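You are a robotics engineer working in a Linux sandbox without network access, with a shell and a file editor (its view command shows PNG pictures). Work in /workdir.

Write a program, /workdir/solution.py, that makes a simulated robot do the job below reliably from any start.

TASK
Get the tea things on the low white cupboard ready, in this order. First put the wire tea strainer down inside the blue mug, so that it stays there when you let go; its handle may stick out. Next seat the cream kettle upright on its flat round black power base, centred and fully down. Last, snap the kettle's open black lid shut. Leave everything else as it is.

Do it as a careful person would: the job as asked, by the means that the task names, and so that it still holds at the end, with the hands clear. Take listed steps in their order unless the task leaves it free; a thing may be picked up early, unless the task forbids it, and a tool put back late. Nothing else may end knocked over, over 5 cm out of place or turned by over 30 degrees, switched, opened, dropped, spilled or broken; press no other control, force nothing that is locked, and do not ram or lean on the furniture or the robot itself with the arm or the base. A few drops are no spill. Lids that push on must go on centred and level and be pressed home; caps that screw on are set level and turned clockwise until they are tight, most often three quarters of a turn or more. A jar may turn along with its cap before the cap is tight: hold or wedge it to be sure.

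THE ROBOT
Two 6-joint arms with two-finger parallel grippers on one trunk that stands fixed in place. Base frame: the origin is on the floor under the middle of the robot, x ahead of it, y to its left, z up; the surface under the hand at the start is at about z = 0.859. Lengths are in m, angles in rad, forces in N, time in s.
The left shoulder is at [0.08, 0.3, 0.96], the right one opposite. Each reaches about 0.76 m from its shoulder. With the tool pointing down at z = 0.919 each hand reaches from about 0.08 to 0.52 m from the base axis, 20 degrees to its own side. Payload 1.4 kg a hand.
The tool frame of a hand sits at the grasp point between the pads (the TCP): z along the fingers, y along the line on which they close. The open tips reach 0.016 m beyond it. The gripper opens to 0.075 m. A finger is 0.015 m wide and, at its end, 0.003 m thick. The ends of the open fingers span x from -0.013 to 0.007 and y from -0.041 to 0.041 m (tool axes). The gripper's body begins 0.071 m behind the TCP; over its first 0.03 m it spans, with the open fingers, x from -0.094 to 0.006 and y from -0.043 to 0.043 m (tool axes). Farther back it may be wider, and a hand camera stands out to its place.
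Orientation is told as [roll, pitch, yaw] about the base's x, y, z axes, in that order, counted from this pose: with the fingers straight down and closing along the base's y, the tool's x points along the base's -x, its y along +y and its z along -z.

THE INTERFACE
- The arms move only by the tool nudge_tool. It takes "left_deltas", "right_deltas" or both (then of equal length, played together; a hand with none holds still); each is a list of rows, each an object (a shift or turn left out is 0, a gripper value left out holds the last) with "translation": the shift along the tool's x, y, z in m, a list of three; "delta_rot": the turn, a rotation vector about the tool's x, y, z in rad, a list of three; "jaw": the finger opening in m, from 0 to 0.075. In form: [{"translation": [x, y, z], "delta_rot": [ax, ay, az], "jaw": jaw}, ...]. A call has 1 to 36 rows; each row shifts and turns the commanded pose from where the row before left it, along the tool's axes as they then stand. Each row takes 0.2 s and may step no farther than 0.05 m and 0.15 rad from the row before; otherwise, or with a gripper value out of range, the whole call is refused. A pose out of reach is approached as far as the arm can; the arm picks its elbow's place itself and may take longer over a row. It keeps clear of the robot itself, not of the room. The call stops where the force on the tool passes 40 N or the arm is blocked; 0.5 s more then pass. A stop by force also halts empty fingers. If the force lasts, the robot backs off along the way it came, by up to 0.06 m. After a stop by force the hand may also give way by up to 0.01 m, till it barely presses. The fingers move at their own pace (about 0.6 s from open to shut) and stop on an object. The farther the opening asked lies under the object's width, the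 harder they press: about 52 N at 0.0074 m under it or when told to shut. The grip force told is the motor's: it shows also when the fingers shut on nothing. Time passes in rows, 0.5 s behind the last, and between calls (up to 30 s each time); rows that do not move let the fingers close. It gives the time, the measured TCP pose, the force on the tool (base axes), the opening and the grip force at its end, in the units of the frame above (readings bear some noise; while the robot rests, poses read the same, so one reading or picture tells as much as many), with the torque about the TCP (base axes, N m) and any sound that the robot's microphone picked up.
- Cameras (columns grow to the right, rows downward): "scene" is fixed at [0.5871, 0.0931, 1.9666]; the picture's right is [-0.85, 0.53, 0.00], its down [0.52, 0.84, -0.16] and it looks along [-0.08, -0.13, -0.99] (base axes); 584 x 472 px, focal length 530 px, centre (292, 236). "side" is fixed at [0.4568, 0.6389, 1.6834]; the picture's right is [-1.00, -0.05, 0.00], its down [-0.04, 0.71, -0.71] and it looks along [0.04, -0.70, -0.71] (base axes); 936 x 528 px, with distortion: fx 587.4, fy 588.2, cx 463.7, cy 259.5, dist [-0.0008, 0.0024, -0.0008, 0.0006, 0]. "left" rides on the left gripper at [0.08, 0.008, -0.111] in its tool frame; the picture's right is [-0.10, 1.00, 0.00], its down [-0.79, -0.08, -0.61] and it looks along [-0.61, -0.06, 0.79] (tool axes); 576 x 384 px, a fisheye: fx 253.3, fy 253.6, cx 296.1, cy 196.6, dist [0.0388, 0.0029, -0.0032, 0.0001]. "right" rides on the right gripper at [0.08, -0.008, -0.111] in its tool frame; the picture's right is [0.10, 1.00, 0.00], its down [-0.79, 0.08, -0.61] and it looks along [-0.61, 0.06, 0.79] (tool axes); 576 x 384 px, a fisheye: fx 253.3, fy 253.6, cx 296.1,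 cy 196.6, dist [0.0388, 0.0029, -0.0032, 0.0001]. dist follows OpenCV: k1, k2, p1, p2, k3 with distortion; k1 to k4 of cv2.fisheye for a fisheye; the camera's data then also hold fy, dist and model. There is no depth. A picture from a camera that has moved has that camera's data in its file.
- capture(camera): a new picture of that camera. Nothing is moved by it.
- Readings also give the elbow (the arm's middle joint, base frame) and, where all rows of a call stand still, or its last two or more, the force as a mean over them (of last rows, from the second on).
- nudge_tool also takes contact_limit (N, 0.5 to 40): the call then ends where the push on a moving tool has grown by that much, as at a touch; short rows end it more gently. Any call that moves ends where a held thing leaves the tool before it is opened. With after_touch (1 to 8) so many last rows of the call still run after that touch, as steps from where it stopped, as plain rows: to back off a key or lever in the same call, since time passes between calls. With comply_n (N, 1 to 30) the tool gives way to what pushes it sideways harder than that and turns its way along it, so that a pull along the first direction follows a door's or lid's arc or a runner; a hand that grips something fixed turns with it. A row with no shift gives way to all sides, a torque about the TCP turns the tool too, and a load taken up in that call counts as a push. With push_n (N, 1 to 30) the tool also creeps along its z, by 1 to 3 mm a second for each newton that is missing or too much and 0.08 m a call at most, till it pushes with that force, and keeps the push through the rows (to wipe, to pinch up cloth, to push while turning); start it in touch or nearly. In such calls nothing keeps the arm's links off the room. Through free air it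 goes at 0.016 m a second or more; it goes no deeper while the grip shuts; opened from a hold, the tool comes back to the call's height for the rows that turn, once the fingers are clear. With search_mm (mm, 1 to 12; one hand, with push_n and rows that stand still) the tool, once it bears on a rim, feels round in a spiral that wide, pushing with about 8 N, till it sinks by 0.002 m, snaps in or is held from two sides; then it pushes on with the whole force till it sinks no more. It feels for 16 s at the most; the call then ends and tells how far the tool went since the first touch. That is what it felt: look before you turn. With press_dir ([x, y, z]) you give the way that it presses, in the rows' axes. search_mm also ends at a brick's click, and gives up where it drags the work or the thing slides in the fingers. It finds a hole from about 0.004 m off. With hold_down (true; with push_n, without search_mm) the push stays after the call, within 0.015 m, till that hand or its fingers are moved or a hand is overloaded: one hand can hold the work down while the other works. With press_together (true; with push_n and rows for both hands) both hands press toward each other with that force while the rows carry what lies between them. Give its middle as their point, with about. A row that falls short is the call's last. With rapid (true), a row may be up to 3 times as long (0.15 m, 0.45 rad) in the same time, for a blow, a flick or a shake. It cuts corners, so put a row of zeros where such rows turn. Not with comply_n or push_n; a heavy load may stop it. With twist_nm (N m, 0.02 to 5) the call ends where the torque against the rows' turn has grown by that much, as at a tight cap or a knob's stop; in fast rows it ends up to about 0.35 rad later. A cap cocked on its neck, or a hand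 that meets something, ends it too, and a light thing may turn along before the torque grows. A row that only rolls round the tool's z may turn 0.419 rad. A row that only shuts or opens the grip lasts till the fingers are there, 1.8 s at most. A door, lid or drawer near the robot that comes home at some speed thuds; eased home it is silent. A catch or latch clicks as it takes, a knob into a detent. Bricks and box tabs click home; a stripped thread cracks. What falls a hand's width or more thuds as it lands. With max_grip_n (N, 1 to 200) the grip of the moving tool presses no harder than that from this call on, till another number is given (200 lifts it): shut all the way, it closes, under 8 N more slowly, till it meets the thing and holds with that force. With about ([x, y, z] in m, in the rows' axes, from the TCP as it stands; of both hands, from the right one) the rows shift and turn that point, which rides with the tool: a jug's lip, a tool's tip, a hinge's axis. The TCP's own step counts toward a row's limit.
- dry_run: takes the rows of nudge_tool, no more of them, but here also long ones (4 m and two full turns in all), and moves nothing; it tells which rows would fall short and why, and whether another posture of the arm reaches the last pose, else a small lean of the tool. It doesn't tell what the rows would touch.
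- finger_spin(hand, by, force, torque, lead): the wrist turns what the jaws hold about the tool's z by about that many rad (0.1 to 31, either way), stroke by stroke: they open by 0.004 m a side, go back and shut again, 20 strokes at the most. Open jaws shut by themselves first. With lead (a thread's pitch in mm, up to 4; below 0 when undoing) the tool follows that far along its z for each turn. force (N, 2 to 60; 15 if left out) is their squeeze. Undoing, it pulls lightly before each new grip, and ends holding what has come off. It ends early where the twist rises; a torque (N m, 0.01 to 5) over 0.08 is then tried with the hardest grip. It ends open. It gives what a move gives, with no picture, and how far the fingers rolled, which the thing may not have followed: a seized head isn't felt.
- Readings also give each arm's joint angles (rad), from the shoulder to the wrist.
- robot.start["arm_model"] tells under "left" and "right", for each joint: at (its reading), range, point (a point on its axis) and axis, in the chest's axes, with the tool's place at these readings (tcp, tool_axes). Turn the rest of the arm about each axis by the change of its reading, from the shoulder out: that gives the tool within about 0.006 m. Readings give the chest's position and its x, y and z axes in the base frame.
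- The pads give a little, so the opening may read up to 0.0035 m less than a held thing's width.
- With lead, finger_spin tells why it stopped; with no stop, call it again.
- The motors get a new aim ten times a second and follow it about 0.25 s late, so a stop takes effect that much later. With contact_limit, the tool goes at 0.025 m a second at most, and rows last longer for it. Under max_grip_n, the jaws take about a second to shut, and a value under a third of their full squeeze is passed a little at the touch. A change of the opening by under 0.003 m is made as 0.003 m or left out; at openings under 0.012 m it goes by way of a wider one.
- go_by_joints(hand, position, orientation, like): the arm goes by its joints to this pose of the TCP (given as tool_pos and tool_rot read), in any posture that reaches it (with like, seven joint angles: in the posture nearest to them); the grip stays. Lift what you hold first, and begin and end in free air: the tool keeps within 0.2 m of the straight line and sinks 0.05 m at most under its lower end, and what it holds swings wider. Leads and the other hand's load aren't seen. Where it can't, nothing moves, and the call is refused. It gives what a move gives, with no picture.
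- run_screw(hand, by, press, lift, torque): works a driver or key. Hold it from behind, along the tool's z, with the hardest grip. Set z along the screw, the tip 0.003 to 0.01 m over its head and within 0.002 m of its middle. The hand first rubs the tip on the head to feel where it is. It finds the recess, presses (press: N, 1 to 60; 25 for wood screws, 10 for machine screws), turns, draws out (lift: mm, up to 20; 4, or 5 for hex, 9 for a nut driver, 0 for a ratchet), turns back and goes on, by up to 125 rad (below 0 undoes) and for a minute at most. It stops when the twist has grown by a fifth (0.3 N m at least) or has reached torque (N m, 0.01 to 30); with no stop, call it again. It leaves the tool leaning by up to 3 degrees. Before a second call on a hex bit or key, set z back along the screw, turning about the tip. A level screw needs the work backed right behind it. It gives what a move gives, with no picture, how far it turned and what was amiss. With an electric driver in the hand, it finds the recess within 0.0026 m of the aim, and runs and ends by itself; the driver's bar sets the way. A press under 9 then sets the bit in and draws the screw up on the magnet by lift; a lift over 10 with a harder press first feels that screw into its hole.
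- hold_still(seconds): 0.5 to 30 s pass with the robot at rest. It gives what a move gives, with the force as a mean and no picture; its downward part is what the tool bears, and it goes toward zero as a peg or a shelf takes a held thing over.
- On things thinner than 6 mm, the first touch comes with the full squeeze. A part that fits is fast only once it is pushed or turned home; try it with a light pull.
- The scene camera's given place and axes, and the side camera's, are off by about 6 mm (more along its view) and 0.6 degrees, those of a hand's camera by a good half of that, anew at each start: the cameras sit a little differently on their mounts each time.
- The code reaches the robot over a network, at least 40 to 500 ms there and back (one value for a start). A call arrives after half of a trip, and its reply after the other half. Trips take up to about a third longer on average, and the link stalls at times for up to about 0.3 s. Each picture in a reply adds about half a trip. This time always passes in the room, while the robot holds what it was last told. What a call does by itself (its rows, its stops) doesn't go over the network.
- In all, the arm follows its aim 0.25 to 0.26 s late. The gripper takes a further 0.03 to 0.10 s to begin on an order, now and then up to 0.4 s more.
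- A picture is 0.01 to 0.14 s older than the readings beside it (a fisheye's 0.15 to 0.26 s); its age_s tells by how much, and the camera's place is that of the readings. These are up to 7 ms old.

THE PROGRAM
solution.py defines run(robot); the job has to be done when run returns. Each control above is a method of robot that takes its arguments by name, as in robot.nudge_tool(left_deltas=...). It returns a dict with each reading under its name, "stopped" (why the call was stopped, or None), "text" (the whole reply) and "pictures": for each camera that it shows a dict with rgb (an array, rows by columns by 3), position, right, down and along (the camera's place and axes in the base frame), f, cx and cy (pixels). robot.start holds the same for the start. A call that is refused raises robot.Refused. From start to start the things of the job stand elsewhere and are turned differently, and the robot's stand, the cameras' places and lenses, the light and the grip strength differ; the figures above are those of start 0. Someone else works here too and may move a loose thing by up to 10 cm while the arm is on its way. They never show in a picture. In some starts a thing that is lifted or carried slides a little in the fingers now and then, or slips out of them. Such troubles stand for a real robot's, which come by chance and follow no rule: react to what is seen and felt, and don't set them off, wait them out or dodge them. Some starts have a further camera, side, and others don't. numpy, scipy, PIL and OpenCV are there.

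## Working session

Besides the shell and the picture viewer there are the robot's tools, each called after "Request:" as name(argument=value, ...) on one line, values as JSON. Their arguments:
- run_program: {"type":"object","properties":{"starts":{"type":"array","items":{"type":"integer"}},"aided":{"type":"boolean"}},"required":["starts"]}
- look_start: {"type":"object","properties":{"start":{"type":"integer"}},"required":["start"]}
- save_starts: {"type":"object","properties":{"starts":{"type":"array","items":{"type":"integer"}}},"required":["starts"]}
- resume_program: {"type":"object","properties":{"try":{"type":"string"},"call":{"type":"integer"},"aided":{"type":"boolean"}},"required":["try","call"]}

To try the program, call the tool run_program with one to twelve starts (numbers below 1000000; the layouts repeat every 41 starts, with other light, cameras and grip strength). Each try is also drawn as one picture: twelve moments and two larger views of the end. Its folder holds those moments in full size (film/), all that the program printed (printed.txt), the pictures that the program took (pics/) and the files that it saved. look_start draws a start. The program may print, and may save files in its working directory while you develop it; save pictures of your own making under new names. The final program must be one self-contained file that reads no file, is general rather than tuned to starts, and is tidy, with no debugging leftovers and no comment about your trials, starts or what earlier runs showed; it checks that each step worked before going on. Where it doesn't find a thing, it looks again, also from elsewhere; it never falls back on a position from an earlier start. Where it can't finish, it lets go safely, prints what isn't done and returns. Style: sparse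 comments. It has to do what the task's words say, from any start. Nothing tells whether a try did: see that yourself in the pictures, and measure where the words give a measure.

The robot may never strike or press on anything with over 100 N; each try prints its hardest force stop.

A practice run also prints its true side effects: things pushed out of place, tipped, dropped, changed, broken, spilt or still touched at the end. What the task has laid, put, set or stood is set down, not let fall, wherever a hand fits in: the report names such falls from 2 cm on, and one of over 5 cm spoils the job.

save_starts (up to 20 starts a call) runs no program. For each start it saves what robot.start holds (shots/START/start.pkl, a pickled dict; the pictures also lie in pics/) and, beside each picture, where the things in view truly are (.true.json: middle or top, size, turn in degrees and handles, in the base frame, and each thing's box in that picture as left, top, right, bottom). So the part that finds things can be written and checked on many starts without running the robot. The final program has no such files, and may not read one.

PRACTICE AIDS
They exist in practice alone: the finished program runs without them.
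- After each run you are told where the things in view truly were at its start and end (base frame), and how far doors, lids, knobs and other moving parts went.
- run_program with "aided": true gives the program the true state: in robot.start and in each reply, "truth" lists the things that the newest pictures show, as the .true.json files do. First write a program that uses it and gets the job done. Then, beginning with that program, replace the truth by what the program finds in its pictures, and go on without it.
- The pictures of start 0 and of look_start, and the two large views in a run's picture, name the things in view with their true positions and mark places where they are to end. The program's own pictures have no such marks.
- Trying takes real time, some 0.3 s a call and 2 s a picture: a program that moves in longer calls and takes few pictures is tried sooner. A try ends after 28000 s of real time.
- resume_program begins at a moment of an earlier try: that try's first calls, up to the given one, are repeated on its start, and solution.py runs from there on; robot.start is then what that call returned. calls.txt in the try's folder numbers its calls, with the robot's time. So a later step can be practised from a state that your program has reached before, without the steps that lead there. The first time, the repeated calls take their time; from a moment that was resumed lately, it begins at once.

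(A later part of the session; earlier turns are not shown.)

Request:
resume_program(try="043_start36", call=29, aided=true)

```text
start 36: the program ran to its end; ended at 95 s after 33 calls; force stops 0; side effects: tea strainer is still touched; picture: runs/044_start36/film.png
truly, at the start (base frame, m): tea strainer middle [0.436, -0.223, 0.884], turned -88.0 degrees; mug top [0.707, -0.101, 0.867], turned -19.0 degrees; kettle middle [0.517, 0.019, 0.958], turned -180.0 degrees; kettle base top [0.679, 0.135, 0.877], turned -58.0 degrees; kettle lid middle [0.495, 0.018, 1.116], turned to 82.0 degrees (shut 0.0, open 82.0); blender speed dial middle [0.477, -0.34, 0.945], turned to 0.0 degrees (shut 0.0, open 120.0); kettle switch middle [0.493, 0.115, 0.882], turned to 0.0 degrees (shut 0.0, open 14.0); right cupboard door middle [0.367, -0.294, 0.67], turned to 0.0 degrees (shut 0.0, open 108.0); left cupboard door middle [0.367, 0.154, 0.67], turned to 0.0 degrees (shut 0.0, open 108.0); blender middle [0.57, -0.34, 0.935], turned -90.0 degrees; blender drive middle [0.57, -0.34, 1.006], turned to 0.0 degrees (shut 0.0, open 180.0); kettle base middle [0.679, 0.135, 0.871], turned -58.0 degrees; blender jug middle [0.57, -0.365, 1.113], turned -90.0 degrees; blender lid middle [0.57, -0.34, 1.222], turned -90.0 degrees
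truly, at the end (base frame, m): tea strainer middle [0.729, -0.092, 0.955], turned -160.0 degrees; kettle middle [0.517, 0.019, 0.958], turned -180.0 degrees; kettle base top [0.679, 0.135, 0.877], turned -58.0 degrees; kettle lid middle [0.495, 0.018, 1.116], turned to 82.0 degrees (shut 0.0, open 82.0); mug middle [0.727, -0.106, 0.907], turned -20.0 degrees; blender plug middle [0.828, -0.2, 1.02], turned -90.0 degrees; kettle base plug middle [0.828, 0.06, 1.02], turned -90.0 degrees; blender cord middle [0.762, -0.24, 0.889]; kettle base cord middle [0.816, 0.085, 0.891]; kettle base middle [0.679, 0.135, 0.871], turned -58.0 degrees; blender drive middle [0.57, -0.34, 1.006], turned to 0.0 degrees (shut 0.0, open 180.0); blender middle [0.57, -0.34, 0.935], turned -90.0 degrees; blender jug middle [0.57, -0.365, 1.113], turned -90.0 degrees; kettle switch middle [0.493, 0.115, 0.882], turned to 0.0 degrees (shut 0.0, open 14.0); blender speed dial middle [0.477, -0.34, 0.945], turned to 0.0 degrees (shut 0.0, open 120.0); blender lid middle [0.57, -0.34, 1.222], turned -90.0 degrees
truly, parts that move: kettle lid turns from 0 (shut) to 82 (open) degrees: 82 at the start, 82 to 82 on the way, 82 at the end; blender speed dial turns from 0 (shut) to 120 (open) degrees: 0 at the start, 0 to 0 on the way, 0 at the end; kettle switch turns from 0 (shut) to 14 (open) degrees: 0 at the start, 0 to 0 on the way, 0 at the end; right cupboard door turns from 0 (shut) to 108 (open) degrees: 0 at the start, 0 to 0 on the way, 0 at the end; left cupboard door turns from 0 (shut) to 108 (open) degrees: 0 at the start, 0 to 0 on the way, 0 at the end; blender drive turns from 0 (shut) to 180 (open) degrees: 0 at the start, 0 to 0 on the way, 0 at the end
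                                                                                                                                                                                                                                                                                                                                                                                                                                                                                                                                                                                                                                                                                                                                                                                                                                                                                                                                                                                                                                                                                                                                                                                                                                                                                                                                                                                                                                                                                                                                                                                                                                                                                                                                                                                                                                                                                                                                                                                                                                                                                                                                                                                                                                                                                                                                                                                                                                                                                                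                                                                                                  .
```

```bash
cd /workdir; ls; wc -l src/*.py; cat src/h_strainer.py
```

```text
__pycache__
dev
keep
pics
runs
shots
solution.py
src
start0
  146 src/a_kin.py
  133 src/b_world.py
  163 src/c_shapes.py
  143 src/d_picture.py
  415 src/e_sight.py
  145 src/f_body.py
  111 src/g_look.py
  233 src/h_strainer.py
  340 src/i_kettle.py
   88 src/j_lid.py
   34 src/k_job.py
   11 src/z_run.py
 1962 total
# ---------------------------------------------------------------- the strainer

PINCH_JAW, NEAR_JAW = 0.04, 0.026
OVER_MUG = 0.12
STRAINER_BALLS = np.array([(0, 0, -0.004, 0.035), (0.04, 0, 0, 0.009), (-0.05, 0, 0, 0.009),
                           (-0.11, 0, 0, 0.009), (-0.133, 0, 0, 0.009)])


def balls_in_tool(held, balls):
    return np.hstack([place(held, balls[:, :3]), balls[:, 3:]])


def over(T, height):
    return shifted(backed(T, height / 2), UP * height / 2)


def pinch(S, along, dip, cant, roll, jaw=PINCH_JAW):
    """Tool poses that pinch the handle's wires, and the strainer's pose in the tool once the pads have squared it."""
    along, dip, cant, roll = np.broadcast_arrays(along, dip, cant, roll)
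    lean = turn(cant[..., None] * S[:3, 0])
    wires = S[:3, 3] - along[..., None] * S[:3, 0]
    T = pose(wires, lean @ tool_axes(yaw_of(S), dip, roll))
    tips = [(x, y, 0.016) for x in (0.005, -0.008) for y in (-jaw / 2, jaw / 2)]
    height = np.maximum(wires[..., 2] - 0.01 - 0.01 * np.abs(cant), TABLE - 0.004)
    T = backed(T, ((height - place(T, tips)[..., 2].min(-1)) / -T[..., 2, 2])[..., None])
    squaring = turn(-X_AXIS * wrap(4 * np.arctan2(S[2, 1], S[2, 2])) / 4)
    return T, np.linalg.inv(T) @ pose(S[:3, 3], lean @ S[:3, :3] @ squaring)


class StrainerJob(Watcher):
    def plan_dip(self, hand, held):
        """Merit and pose of the best way into the mug for the strainer as it is held."""
        yaw, tilt = combinations(ALL_ROUND[::2], np.arange(0.05, 0.56, 0.1))
        side = -1 if held[2, 2] > 0.4 else 1
        down = strainer_in_mug(self.sight.where("mug"), yaw, tilt, side) @ np.linalg.inv(held)
        merit = self.ease(hand, down, 0.035, touch=("mug",), skip=("strainer",))
        for T in (shifted(down, OVER_MUG * UP), shifted(backed(down, 0.07), 0.03 * UP)):
            merit[merit > 0] = np.minimum(merit[merit > 0], self.ease(hand, T[merit > 0], 0.035, skip=("strainer",)))
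        merit += 0.1 - 0.3 * np.abs(tilt - 0.4) - 0.05 * np.abs(inverse(hand, down)[0][:, 4:]).sum(1)
        i = merit.argmax()
        return merit[i], (yaw[i], tilt[i], side)

    def rate_pinches(self, hand, tools):
        merit = self.ease(hand, tools, PINCH_JAW, 0.015, touch=("table",), skip=("strainer",))
        return np.minimum(merit, self.ease(hand, over(tools, 0.05), PINCH_JAW, 0.015, skip=("strainer",)))

    def pinches(self, S, hand, rolls):
        """The free pinches with their merits, best first."""
        ways = np.array(combinations([0.07, 0.082, 0.094], np.arange(0.85, 2.45, 0.15), [0, -0.17, 0.17, -0.34, 0.34], rolls)).T
        self.furnish(hand)
        merit = self.rate_pinches(hand, pinch(S, *ways.T)[0])
        along, dip, cant, _ = ways.T
        merit -= 4 * np.abs(along - 0.08) + 0.2 * np.abs(dip - 1.5) + np.abs(cant) * (0.8 + 50 * (along - 0.07)) + 0.1 * (hand == "left")
        # The higher fingertip has to get under the wires' top.
        merit[S[2, 3] - along * S[2, 0] - TABLE < np.where(cant, 0.003 + 0.02 * np.abs(cant), -1)] = -1
        return [(merit[i], ways[i]) for i in np.argsort(-merit) if merit[i] > -0.2]

    def plan_pick(self, S):
        """Merit, hand and way of the best pinch that also goes into the mug, with the camera over the bowl."""
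        best = (-1.0, None, None)
        for hand in ("right", "left"):
            for merit, way in self.pinches(S, hand, [np.pi]):
                if merit > best[0]:
                    best = max(best, (min(merit, self.plan_dip(hand, pinch(S, *way)[1])[0]), hand, way), key=lambda b: b[0])
        return best

    def plan_lay(self, hand, held):
        """Merit and tool pose for laying the held strainer down where it is easy to take up again."""
        room, blender = self.furnish(hand), self.sight.where("blender")[:3, 3]
        draws = self.rng.uniform([blender[0] - 0.17, blender[1], -np.pi], [blender[0], blender[1] + 0.55, np.pi], (1200, 3))
        lie = min(LIES, key=lambda lie: lie[2, :3] @ held[2, :3])
        S = pose(np.c_[draws[:, :2], np.full(len(draws), TABLE)], turn(draws[:, 2:] * UP)) @ lie
        balls = place(S, STRAINER_BALLS[:, :3])
        clear = (room.distance(balls, ("table", "strainer")) - STRAINER_BALLS[:, 3]).min(1) > 0.02
        S = S[clear & (balls[..., 0].min(1) > room.front + 0.03)]
        tools = shifted(S @ np.linalg.inv(held), 0.002 * UP)
        merit, best = self.rate_pinches(hand, tools), (-1.0, None)
        for i in np.argsort(-merit + 0.1 * np.abs(inverse(hand, tools)[0] - self.sight.posture(hand)).max(1))[:60]:
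            if merit[i] > best[0] and best[0] < 0.8:
                best = max(best, (min(merit[i], self.plan_pick(S[i])[0]), tools[i]), key=lambda b: b[0])
        return best

    def pick_strainer(self, hand, way):
        sight = self.sight

        def tool_at(height):
            return over(pinch(sight.where("strainer"), *way)[0], height)

        self.travel(hand, tool_at(0.05), PINCH_JAW)
        S, picture = sight.where("strainer"), self.picture(hand)
        if "strainer" in self.handled and abs(S[2, 2]) > 0.9 and S[2, 3] < TABLE + 0.045:
            sight.choose_lie(hand, picture, self.last["scene"].pose[:3, 3], "strainer", LIES[:2])
        self.take_in(hand, picture)
        if "strainer" in self.doubted or S[2, 2] * sight.where("strainer")[2, 2] < -0.5:
            raise Lost("the strainer doesn't lie as it seemed to")
        self.settle(hand, tool_at(0.022), 0.002)
        self.look(hand, "strainer")
        self.settle(hand, tool_at(0.0), 0.0015, tries=3)
        self.handled.add("strainer")
        T, held = pinch(sight.where("strainer"), *way, NEAR_JAW)
        if way[2]:
            # Leaning fingers reach lower once they are nearly shut.
            self.grip(hand, NEAR_JAW)
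            self.settle(hand, T, 0.001, tries=2)
        self.grip(hand, 0.0)
        sight.put("strainer", held, [0.003, 0.001, 0.002, 0.05, 0.05, 0.03], hand)
        self.load[hand] = balls_in_tool(held, STRAINER_BALLS)
        on_rim = self.tool(hand)[2, 3] > TABLE + 0.06
        self.slide(hand, shifted(self.tool(hand), 0.055 * UP) if on_rim else over(self.tool(hand), 0.04))
        self.check_strainer(hand)

    def fingers_empty(self, hand):
        """The opening tells this only if the wires lie side by side between the pads."""
        return self.sight.jaw[hand] < 0.006 and abs(self.sight.value["strainer"][1, 1]) > 0.7

    def check_strainer(self, hand, *needed):
        sight = self.sight
        if self.fingers_empty(hand):
            self.doubted.add("strainer")
            raise Lost("the strainer isn't in the fingers")
        sight.loosen("strainer", [0.001, 0.0005, 0.0005, 0.01, 0.03, 0.01], np.linalg.inv(sight.value["strainer"])[:3, 3])
        self.look(hand, "strainer", *needed)
        self.load[hand] = balls_in_tool(sight.value["strainer"], STRAINER_BALLS)

    def lay_strainer(self, hand):
        T = self.plan_lay(hand, self.sight.value["strainer"])[1]
        if T is None:
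            raise Trouble("there is no place to lay the strainer down")
        self.travel(hand, over(T, 0.04))
        self.settle(hand, T, 0.002, tries=2)
        self.let_go(hand, "strainer", PINCH_JAW)
        self.slide(hand, over(self.tool(hand), 0.06))
        self.doubted.add("strainer")

    def dip_strainer(self, hand):
        """Lowers the held strainer into the mug and lets go; False if it is held the wrong way for that."""
        sight = self.sight
        self.furnish(hand)
        merit, way = self.plan_dip(hand, sight.value["strainer"])
        if merit < 0.1:
            return False

        def tool_at(height):
            return shifted(strainer_in_mug(sight.where("mug"), *way), UP * height) @ np.linalg.inv(sight.value["strainer"])

        self.travel(hand, self.vantage(hand, tool_at(OVER_MUG), "mug"))
        self.check_strainer(hand, "mug")
        self.furnish(hand)
        merit, way = self.plan_dip(hand, sight.value["strainer"])
        if merit < 0:
            return False
        self.travel(hand, tool_at(OVER_MUG))
        self.check_strainer(hand, "mug")
        ring = sight.value["strainer"][:3, 3]
        for height, within, tries in ((0.095, 0.001, 4), (0.06, 0.0015, 2), (0.03, 0.002, 1), (0.0, 0.002, 2)):
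            miss = self.settle(hand, tool_at(height), within, ring, tries)
            if miss > 0.012:
                break
        if miss > 0.012 and height > 0:
            self.slide(hand, tool_at(OVER_MUG))
            self.doubted.add("mug")
            raise Lost("the strainer didn't go into the mug")
        self.let_go(hand, "strainer", 0.035)
        sight.loosen("strainer", [0.002, 0.002, 0.002, 0.1, 0.15, 0.1])
        self.slide(hand, shifted(backed(self.tool(hand), 0.07), 0.03 * UP))
        self.look(hand)
        return True

    def let_go(self, hand, name, jaw):
        if name in self.sight.holder:
            self.sight.hand_over(name, None, [0.003, 0.003, 0.003, 0.02, 0.02, 0.02])
        self.load[hand] = None
        self.grip(hand, jaw)

    def strainer_is_in(self):
        """It has to show where it was let go, or else its mesh has to fill the mug's mouth with no handle across the rim."""
        sight = self.sight
        for hand in SIDE:
            self.go_home(hand)
        self.find("mug")
        self.look("scene", "mug")
        picture = self.last["scene"]
        if "strainer" not in self.doubted:
            ring = spot(np.linalg.inv(sight.where("mug")), sight.where("strainer")[:3, 3])
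            if from_can(ring, 0.025, 0, 0.075) > 0:
                return False
            if self.verdict["strainer"][1] > 0.2 or sight.mesh_in_mug(picture) is None:
                return True
            self.doubted.add("strainer")
        return sight.mesh_in_mug(picture) and sight.search_on_rim(picture)[0] < FOUND["strainer"]

    def choose_pinch(self):
        """A pinch that leads into the mug, or else one by which the strainer can be laid down elsewhere."""
        S = self.sight.where("strainer")
        merit, hand, way = self.plan_pick(S)
        for either in SIDE if merit < 0.35 else ():
            for plain, plain_way in self.pinches(S, either, [0, np.pi])[:1]:
                if plain - 0.3 > merit:
                    merit, hand, way = plain - 0.3, either, plain_way
        if hand is None:
            self.doubted.add("strainer")
            raise Lost("the strainer is out of reach")
        return hand, way

    def put_strainer_in_mug(self):
        sight = self.sight
        for attempt in range(16):
            hand = sight.holder.get("strainer")
            if attempt == 3:
                self.handled.add("strainer")
            try:
                if hand and self.fingers_empty(hand):
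                    self.let_go(hand, "strainer", PINCH_JAW)
                    self.doubted.add("strainer")
                    self.slide(hand, over(self.tool(hand), 0.03))
                elif hand:
                    self.find("mug")
                    if "strainer" in self.doubted or not self.dip_strainer(hand):
                        self.lay_strainer(hand)
                elif "strainer" in self.handled and self.strainer_is_in():
                    if "strainer" in self.doubted:
                        sight.put("strainer", sight.search_in_mug(self.last["scene"])[1])
                    self.watched.discard("strainer")
                    self.doubted.discard("strainer")
                    return
                else:
                    self.find(*THINGS)
                    hand, way = self.choose_pinch()
                    self.go_home(other(hand))
                    self.pick_strainer(hand, way)
            except Lost as reason:
                print(f"Trying again: {reason}.")
        raise Trouble("the strainer isn't in the mug")
```

```bash
cd /workdir; cat src/i_kettle.py
```

```text
# ---------------------------------------------------------------- the kettle

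KETTLE_CENTRE = (0.005, 0.0, 0.08)
KETTLE_BALLS = np.array([(0, 0, 0.07, 0.078), (0, 0, 0.15, 0.068), (-0.065, 0, 0.185, 0.014), (0.055, -0.095, 0.024, 0.018)]
                        + [(0.056, y, z, 0.03) for y, z in ((0.035, 0.26), (-0.035, 0.26), (0, 0.295))]
                        + [(x, y, 0.02, 0.03) for x, y, _ in circle(0.05, 0, 10)[0]])
HANDLE_JAW = 0.046
WHOLE_KETTLE = ("kettle", "kettle handle", "kettle lid")
CARRY_HEIGHT = 0.043


def handle_grip(dip, height=0.124):
    """The tool in the kettle's frame: the fingers take the handle's upright and their tips prop the wall."""
    axes = tool_axes(np.pi, dip)
    return pose([np.interp(height, [0.08, 0.19], [0.0686, 0.0554]), 0, height] - axes @ [-0.008, 0, 0.016], axes)


def way_in(grip):
    """How far back from a grip the fingertips are clear of the handle."""
    return (grip[:3, 3] - [0.1225, 0, grip[2, 3]]) @ grip[:3, 2] + 0.045


def upright(K, height):
    return shifted(standing(K[0, 3], K[1, 3], yaw_of(K)), UP * height)


def hops(*poses):
    return np.concatenate([between(A, B, 0.04, 0.15) for A, B in zip(poses, poses[1:])])


class KettleJob(StrainerJob):
    fouled = False  # The cord lies across the base or props it up.

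    def on_base(self, yaw, height=0.0):
        B = self.sight.where("base")
        return B @ pose(UP * (SEAT + height), turn(np.asarray(yaw - yaw_of(B))[..., None] * UP))

    def rate_carry(self, hand, held, kettles):
        load = balls_in_tool(held, KETTLE_BALLS)
        return self.ease(hand, kettles @ np.linalg.inv(held), 0.025, load=load, touch=("table", "base"), skip=WHOLE_KETTLE)

    def plan_seat(self, hand, held):
        """Merit of the best turn for the kettle on its base, and that turn."""
        away = self.sight.where("base")[:3, 3] - arm_root(hand)
        turns = np.arange(-0.9, 0.91, 0.1)
        yaws = np.arctan2(away[1], away[0]) + np.pi + turns
        merit = np.minimum(*(self.rate_carry(hand, held, self.on_base(yaws, height)) for height in (0.0, 0.02)))
        back = backed(self.on_base(yaws) @ np.linalg.inv(held), 0.075)
        merit = np.minimum(merit, self.ease(hand, back, HANDLE_JAW, skip=WHOLE_KETTLE))
        merit -= 0.3 * np.abs(turns)
        return merit.max(), yaws[merit.argmax()]

    def plan_handle(self, K):
        """Merit, hand and grip of the best hold for carrying a kettle that stands at K."""
        best = (-1.0, None, None)
        for hand in SIDE:
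            self.furnish(hand).things["kettle"] = K
            for dip in (0.56, 0.48, 0.4):
                grip = handle_grip(dip)
                merit = self.ease(hand, backed(K @ grip, np.array([[0.0], [0.075]])), HANDLE_JAW, 0.008, skip=WHOLE_KETTLE[:2]).min()
                merit = min(merit, self.plan_seat(hand, np.linalg.inv(grip))[0]) - 1.5 * (0.56 - dip)
                best = max(best, (merit, hand, grip), key=lambda b: b[0])
        return best

    def plan_turn(self):
        """Hand, grip and way for turning the kettle on the cupboard, by its handle, which is taken from the side."""
        K, best = self.sight.where("kettle"), (-9.0, None)
        skews, dips, heights = combinations(np.arange(-0.3, 0.41, 0.1), np.arange(0.1, 0.7, 0.1), [0.1, 0.125])
        for hand, side in SIDE.items():
            grips = pose(0.1225 * X_AXIS + UP * heights[:, None], tool_axes(side * (skews - np.pi / 2), dips))
            angles = np.arange(0, min(side * (np.pi - yaw_of(K)) % (2 * np.pi), 2.5), 0.15)[:, None]
            for shift in [np.zeros(3), *circle(0.025, 0, 8)[0]]:
                room = self.furnish(hand)
                kettles = shifted(K @ pose(np.zeros(3), turn(side * angles * UP)), shift * np.minimum(angles / 0.6, 1))
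                gaps = (room.distance(place(kettles, KETTLE_BALLS[:, :3]), ("table", *WHOLE_KETTLE)) - KETTLE_BALLS[:, 3]).min(1)
                gaps = np.minimum(gaps - min(gaps[0] - 0.005, 0), kettles[:, 0, 3] - room.front - 0.075)
                ease = []
                for room.things["kettle"] in kettles:
                    tools = room.things["kettle"] @ grips
                    ease.append(self.ease(hand, np.stack([tools, backed(tools, 0.045)]), HANDLE_JAW, 0.008, skip=("kettle handle",)))
                on_way, clear_of = np.moveaxis(ease, 1, 0)
                ease = np.minimum(np.minimum.accumulate(np.minimum(on_way, gaps[:, None] / 0.01)), np.minimum(clear_of, clear_of[0]))
                merit = np.where((ease > 0.15) & (angles > 0.3), np.minimum(ease, 0.8) + 0.5 * angles, -99) - 4 * np.linalg.norm(shift)
                step, i = np.unravel_index(merit.argmax(), merit.shape)
                merit = merit[step, i] + max(self.plan_handle(kettles[step])[0], 0)
                best = max(best, (merit, (hand, grips[i], kettles[1:step + 1])), key=lambda b: b[0])
        if best[1] is None:
            raise Trouble("the kettle's handle is out of reach")
        return best[1]

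    def plan_carry(self, hand, start, goal):
        self.furnish(hand)
        held, middle, best = self.sight.value["kettle"], shifted(goal, (start - goal)[:3, 3] / 2), (-9.0, None)
        for width in np.linspace(0, 1, 60):
            d = self.rng.normal(size=3) * width
            via = middle @ pose(0.07 * d * [1, 1, 0], turn(UP * (0.3 * d[2] + wrap(yaw_of(start) - yaw_of(goal)) / 2)))
            path = hops(start, via, goal) if width else hops(start, goal)
            merit = self.rate_carry(hand, held, path)
            best = max(best, (0.7 * merit.min() + 0.3 * merit.mean() - 0.02 * len(path), path), key=lambda b: b[0])
        return best[1]

    def take_handle(self, hand, grip):
        sight = self.sight

        def tool_at(distance):
            return backed(sight.where("kettle") @ grip, distance)

        self.go_home(other(hand))
        self.furnish(hand)
        near = way_in(grip)
        far = max(near + 0.035, near, key=lambda distance: min(self.ease(hand, tool_at(distance)[None], HANDLE_JAW)[0], 0.5))
        self.travel(hand, tool_at(far), HANDLE_JAW)
        self.look(hand, "kettle")
        self.settle(hand, tool_at(near), 0.002)
        self.look(hand, "kettle")
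        sight.ground_base()
        self.handled.add("kettle")
        self.slide(hand, tool_at(0.007))
        self.settle(hand, tool_at(0.0), tries=2)
        self.grip(hand, 0.0)
        sight.loosen("kettle", [0.002, 0.002, 0.001, 0.01, 0.01, 0.03])
        self.look(hand)
        sight.hand_over("kettle", hand, [0.001] * 3 + [0.01] * 3)
        self.load[hand] = balls_in_tool(sight.value["kettle"], KETTLE_BALLS)
        self.weight, self.bias, self.hold = 0.0, np.zeros(6), sight.jaw[hand]
        if "kettle" in self.doubted or not 0.014 < sight.jaw[hand] < 0.027:
            raise Lost("the kettle's handle isn't in the fingers")

    def aim_past(self, hand, K):
        """Aims the joints past the kettle's pose K by as much as they give under its weight and their friction."""
        sight = self.sight
        held, slack = sight.value["kettle"], SLACK + self.weight * SLACK_PER_NEWTON
        q = inverse(hand, K @ np.linalg.inv(held))[0] - sight.value[hand + " joints"]
        way = np.clip((q - sight.joints[hand]) / 0.003, -1, 1)
        return self.command(hand, q + self.weight * sag(hand, q, spot(held, KETTLE_CENTRE)) + self.bias + 0.85 * slack * way)

    def bear(self, hand, K, hanging=True):
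        """Takes the kettle toward K; while it hangs free, the joints' lag tells its weight."""
        sight = self.sight
        before = sight.joints[hand]
        stopped = self.aim_past(hand, K)
        if stopped or abs(sight.jaw[hand] - self.hold) > 0.002:
            self.doubted.add("kettle")
            raise Lost(f"the kettle can't be carried on: {stopped or 'it has slipped in the fingers'}")
        if hanging:
            give = sag(hand, sight.joints[hand], spot(sight.value["kettle"], KETTLE_CENTRE))
            moved, slack = sight.joints[hand] - before, SLACK + self.weight * SLACK_PER_NEWTON
            rest = self.lag(hand) - self.weight * give - self.bias
            rest -= np.where(np.abs(moved) > 0.002, slack * np.sign(moved), np.clip(rest, -slack, slack))
            more = (rest * give / slack**2).sum() / (give**2 / slack**2).sum()
            more = np.clip(more, -0.5, 0.5)
            self.weight += more
            self.bias = np.clip(self.bias + 0.7 * (rest - more * give), -0.025, 0.025)

    def check_kettle(self, hand, *needed):
        sight = self.sight
        sight.loosen("kettle", [0.001, 0.001, 0.002, 0.02, 0.04, 0.02], (0.11, 0, 0.16))
        sight.loosen(hand + " joints", [0.003, 0.006, 0.006, 0.006, 0.005, 0.005])
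        self.look(hand, "kettle", *needed)

    def lift_kettle(self, hand):
        sight = self.sight
        K = sight.where("kettle")
        goal = upright(K, K[2, 3] - TABLE + 0.022)
        for self.weight in (3.5, 7.0):
            self.bear(hand, shifted(K, 0.001 * self.weight * UP), hanging=False)
        for self.weight in np.arange(9.0, 16.0, 1.0):
            self.bear(hand, goal, hanging=False)
            self.check_kettle(hand)
            K = sight.where("kettle")
            if K[2, 3] - 0.078 * np.sin(tilt_of(K)) > goal[2, 3] - 0.014:
                return
        raise Lost("the kettle doesn't come up")

    def seating(self):
        """How far the kettle is off the middle of its base, how far above its seat, and how much it leans."""
        K = np.linalg.inv(self.sight.where("base")) @ self.sight.where("kettle")
        return np.linalg.norm(K[:2, 3]), K[2, 3] - SEAT, tilt_of(K)

    def kettle_is_seated(self, within):
        off, above, lean = self.seating()
        down = abs(above) < 0.013 if self.fouled else abs(above) / 0.0033 + lean / 0.043 < 1.3
        return off < within + 0.003 * self.fouled and down and not self.doubted & {"kettle", "base"}

    def base_from_above(self):
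        poses = self.sight.now("scene", self.last["scene"])
        return (np.linalg.inv(poses["camera"]) @ poses["base"])[:2, 3]

    def base_has_moved(self):
        return "base" in self.doubted or np.linalg.norm(self.base_from_above() - self.base_was) > 0.018

    def size_up_base(self, hand):
        """A base that has shifted may have ridden up on its cord; a near view tells how it leans."""
        sight = self.sight
        away = sight.where("base")[:3, 3] - arm_root(hand)
        near = backed(pose(sight.where("base")[:3, 3], tool_axes(np.arctan2(away[1], away[0]), 0.7)), 0.3)
        self.travel(hand, self.vantage(hand, near, "base"))
        picture = self.picture(hand)
        sight.choose_lie(hand, picture, self.last["scene"].pose[:3, 3], "base", [np.eye(4), *PROPPED],
                         [0.008, 0.008, 0.004, 0.05, 0.05, 0.001])
        self.take_in(hand, picture)
        sight.ground_base()
        self.go_home(hand)
        self.look("scene", "base")
        self.base_was = self.base_from_above()
        self.fouled |= tilt_of(sight.where("base")) > 0.08

    def expect_base_to_give(self):
        """A propped base tips about half way back over its low edge under the kettle."""
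        B = self.sight.where("base")
        edge = B[:3, 3] + 0.089 * unit(B[:3, 2] * [1, 1, 0])
        give = turn(np.cross(B[:3, 2], UP) / 2)
        self.sight.put("base", pose(edge + give @ (B[:3, 3] - edge), give @ B[:3, :3]), [0.003, 0.003, 0.004, 0.04, 0.04, 0.001])
        self.watched.discard("base")

    def carry(self, hand, goal, outward):
        sight = self.sight
        height = CARRY_HEIGHT + min(sight.where("base")[2, 3] - TABLE, 0.004) + 0.032 * self.fouled
        self.bear(hand, upright(sight.where("kettle"), height))
        self.check_kettle(hand)
        path = self.plan_carry(hand, upright(sight.where("kettle"), height), upright(goal, height))
        # A short first step turns the joints' friction round while the kettle is still in the clear.
        for K in [between(upright(sight.where("kettle"), height), path[0], 0.015)[0], *path]:
            self.bear(hand, K)
            self.check_kettle(hand)
            self.look("scene")
            if outward and self.base_has_moved():
                raise Lost("the base has moved")
            if outward and np.linalg.norm((sight.where("kettle") - K)[:2, 3]) > 0.018:
                raise Lost("something is in the kettle's way")

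    def seat_error(self):
        B = self.sight.where("base")
        return B[:3, :2] @ spot(np.linalg.inv(B), self.sight.where("kettle")[:3, 3])[:2]

    def lower_on_base(self, hand):
        """Centres the kettle just over its seat and lets it down; a miss is allowed for the next time."""
        yaw, allowance = yaw_of(self.sight.where("kettle")), np.zeros(3)
        hover, propped = 0.028 if self.fouled else 0.01, tilt_of(self.sight.where("base")) > 0.15
        if propped:
            self.expect_base_to_give()
        for K in between(self.sight.where("kettle"), self.on_base(yaw, hover), 0.025, 0.08)[:-1]:
            self.bear(hand, K)
        for attempt in range(4):
            for _ in range(4):
                self.bear(hand, shifted(self.on_base(yaw, hover), allowance))
                self.check_kettle(hand, "base")
                self.look("scene")
                miss = np.linalg.norm(self.seat_error() - allowance)
                if miss < 0.0025:
                    break
            if miss > 0.008:
                raise Lost("the kettle can't be centred over the base")
            weight = self.weight
            for height in np.linspace(hover - 0.008, 0.002, round(hover / 0.01)):
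                self.bear(hand, shifted(self.on_base(yaw, height), allowance), hanging=False)
            self.weight = 0.65 * weight
            self.bear(hand, shifted(self.on_base(yaw), allowance), hanging=False)
            self.check_kettle(hand, "base")
            self.look("scene")
            if attempt == 3 or propped or self.kettle_is_seated(0.003):
                return
            allowance -= 0.5 * np.clip(self.seat_error(), -0.005, 0.005)
            self.weight = weight
            self.bear(hand, self.on_base(yaw, hover + 0.008), hanging=False)

    def bring_to_base(self, hand):
        sight = self.sight
        origin = sight.where("kettle")
        self.look("scene")
        if self.base_has_moved():
            raise Lost("the base has moved")
        self.lift_kettle(hand)
        try:
            if self.seating()[0] > 0.015:
                self.furnish(hand)
                self.carry(hand, self.on_base(self.plan_seat(hand, sight.value["kettle"])[1]), outward=True)
            self.lower_on_base(hand)
        except Lost:
            if "kettle" not in self.doubted:
                self.carry(hand, origin, outward=False)
            raise
        finally:
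            self.watched.add("base")

    def turn_kettle(self, hand, kettles):
        for part in np.array_split(kettles, 1 + len(kettles) // 5):
            stopped = self.slide(hand, *part @ np.linalg.inv(self.sight.value["kettle"]))
            if stopped:
                raise Lost(f"the kettle doesn't turn: {stopped}")
            self.sight.loosen("kettle", [0.002, 0.002, 0.002, 0.02, 0.02, 0.1], (0.1225, 0, 0.11))
            self.check_kettle(hand)

    def set_kettle_down(self, hand):
        """Lets the kettle down where it is, hands its weight over and draws back."""
        sight = self.sight
        K = sight.where("kettle")
        if not self.kettle_is_seated(0.006):
            K = kettle_at_rest(upright(K, 0.0), sight.where("base"))
        way_down = [(T, 1.0) for T in between(sight.where("kettle"), K, 0.018, 0.1)[:-1]]
        for T, share in way_down + [(K, 0.85), (K, 0.55), (K, 0.0)]:
            self.weight, self.bias = share * self.weight, share * self.bias
            if sight.jaw[hand] > 0.012:
                self.aim_past(hand, T)
        self.command(hand, sight.joints[hand])
        back = way_in(np.linalg.inv(sight.value["kettle"])) + 0.005
        self.let_go(hand, "kettle", HANDLE_JAW)
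        sight.loosen("kettle", [0.002, 0.002, 0.005, 0.02, 0.02, 0.02])
        self.slide(hand, backed(self.tool(hand), back))
        self.look(hand)
        self.look("scene")

    def put_kettle_on_base(self):
        sight, hand = self.sight, None
        self.find("base")
        self.base_was, self.fouled = self.base_from_above(), sight.cord_across_base(self.last["scene"])
        for attempt in range(8):
            try:
                self.find("kettle", "base", "mug", "blender")
                if self.kettle_is_seated(0.0032 + 0.0004 * attempt):
                    if self.fouled:
                        print("The base's cord is in the way, so the kettle may not sit level and fully down.")
                    return
                if hand and self.base_has_moved():
                    self.size_up_base(hand)
                merit, hand, grip = self.plan_handle(sight.where("kettle"))
                if merit < 0.1:
                    hand, grip, way_round = self.plan_turn()
                try:
                    self.take_handle(hand, grip)
                    if merit < 0.1:
                        self.turn_kettle(hand, way_round)
                    else:
                        self.bring_to_base(hand)
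                finally:
                    if "kettle" in sight.holder:
                        self.set_kettle_down(hand)
            except Lost as reason:
                print(f"Trying again: {reason}.")
        raise Trouble("the kettle isn't seated on its base")
```

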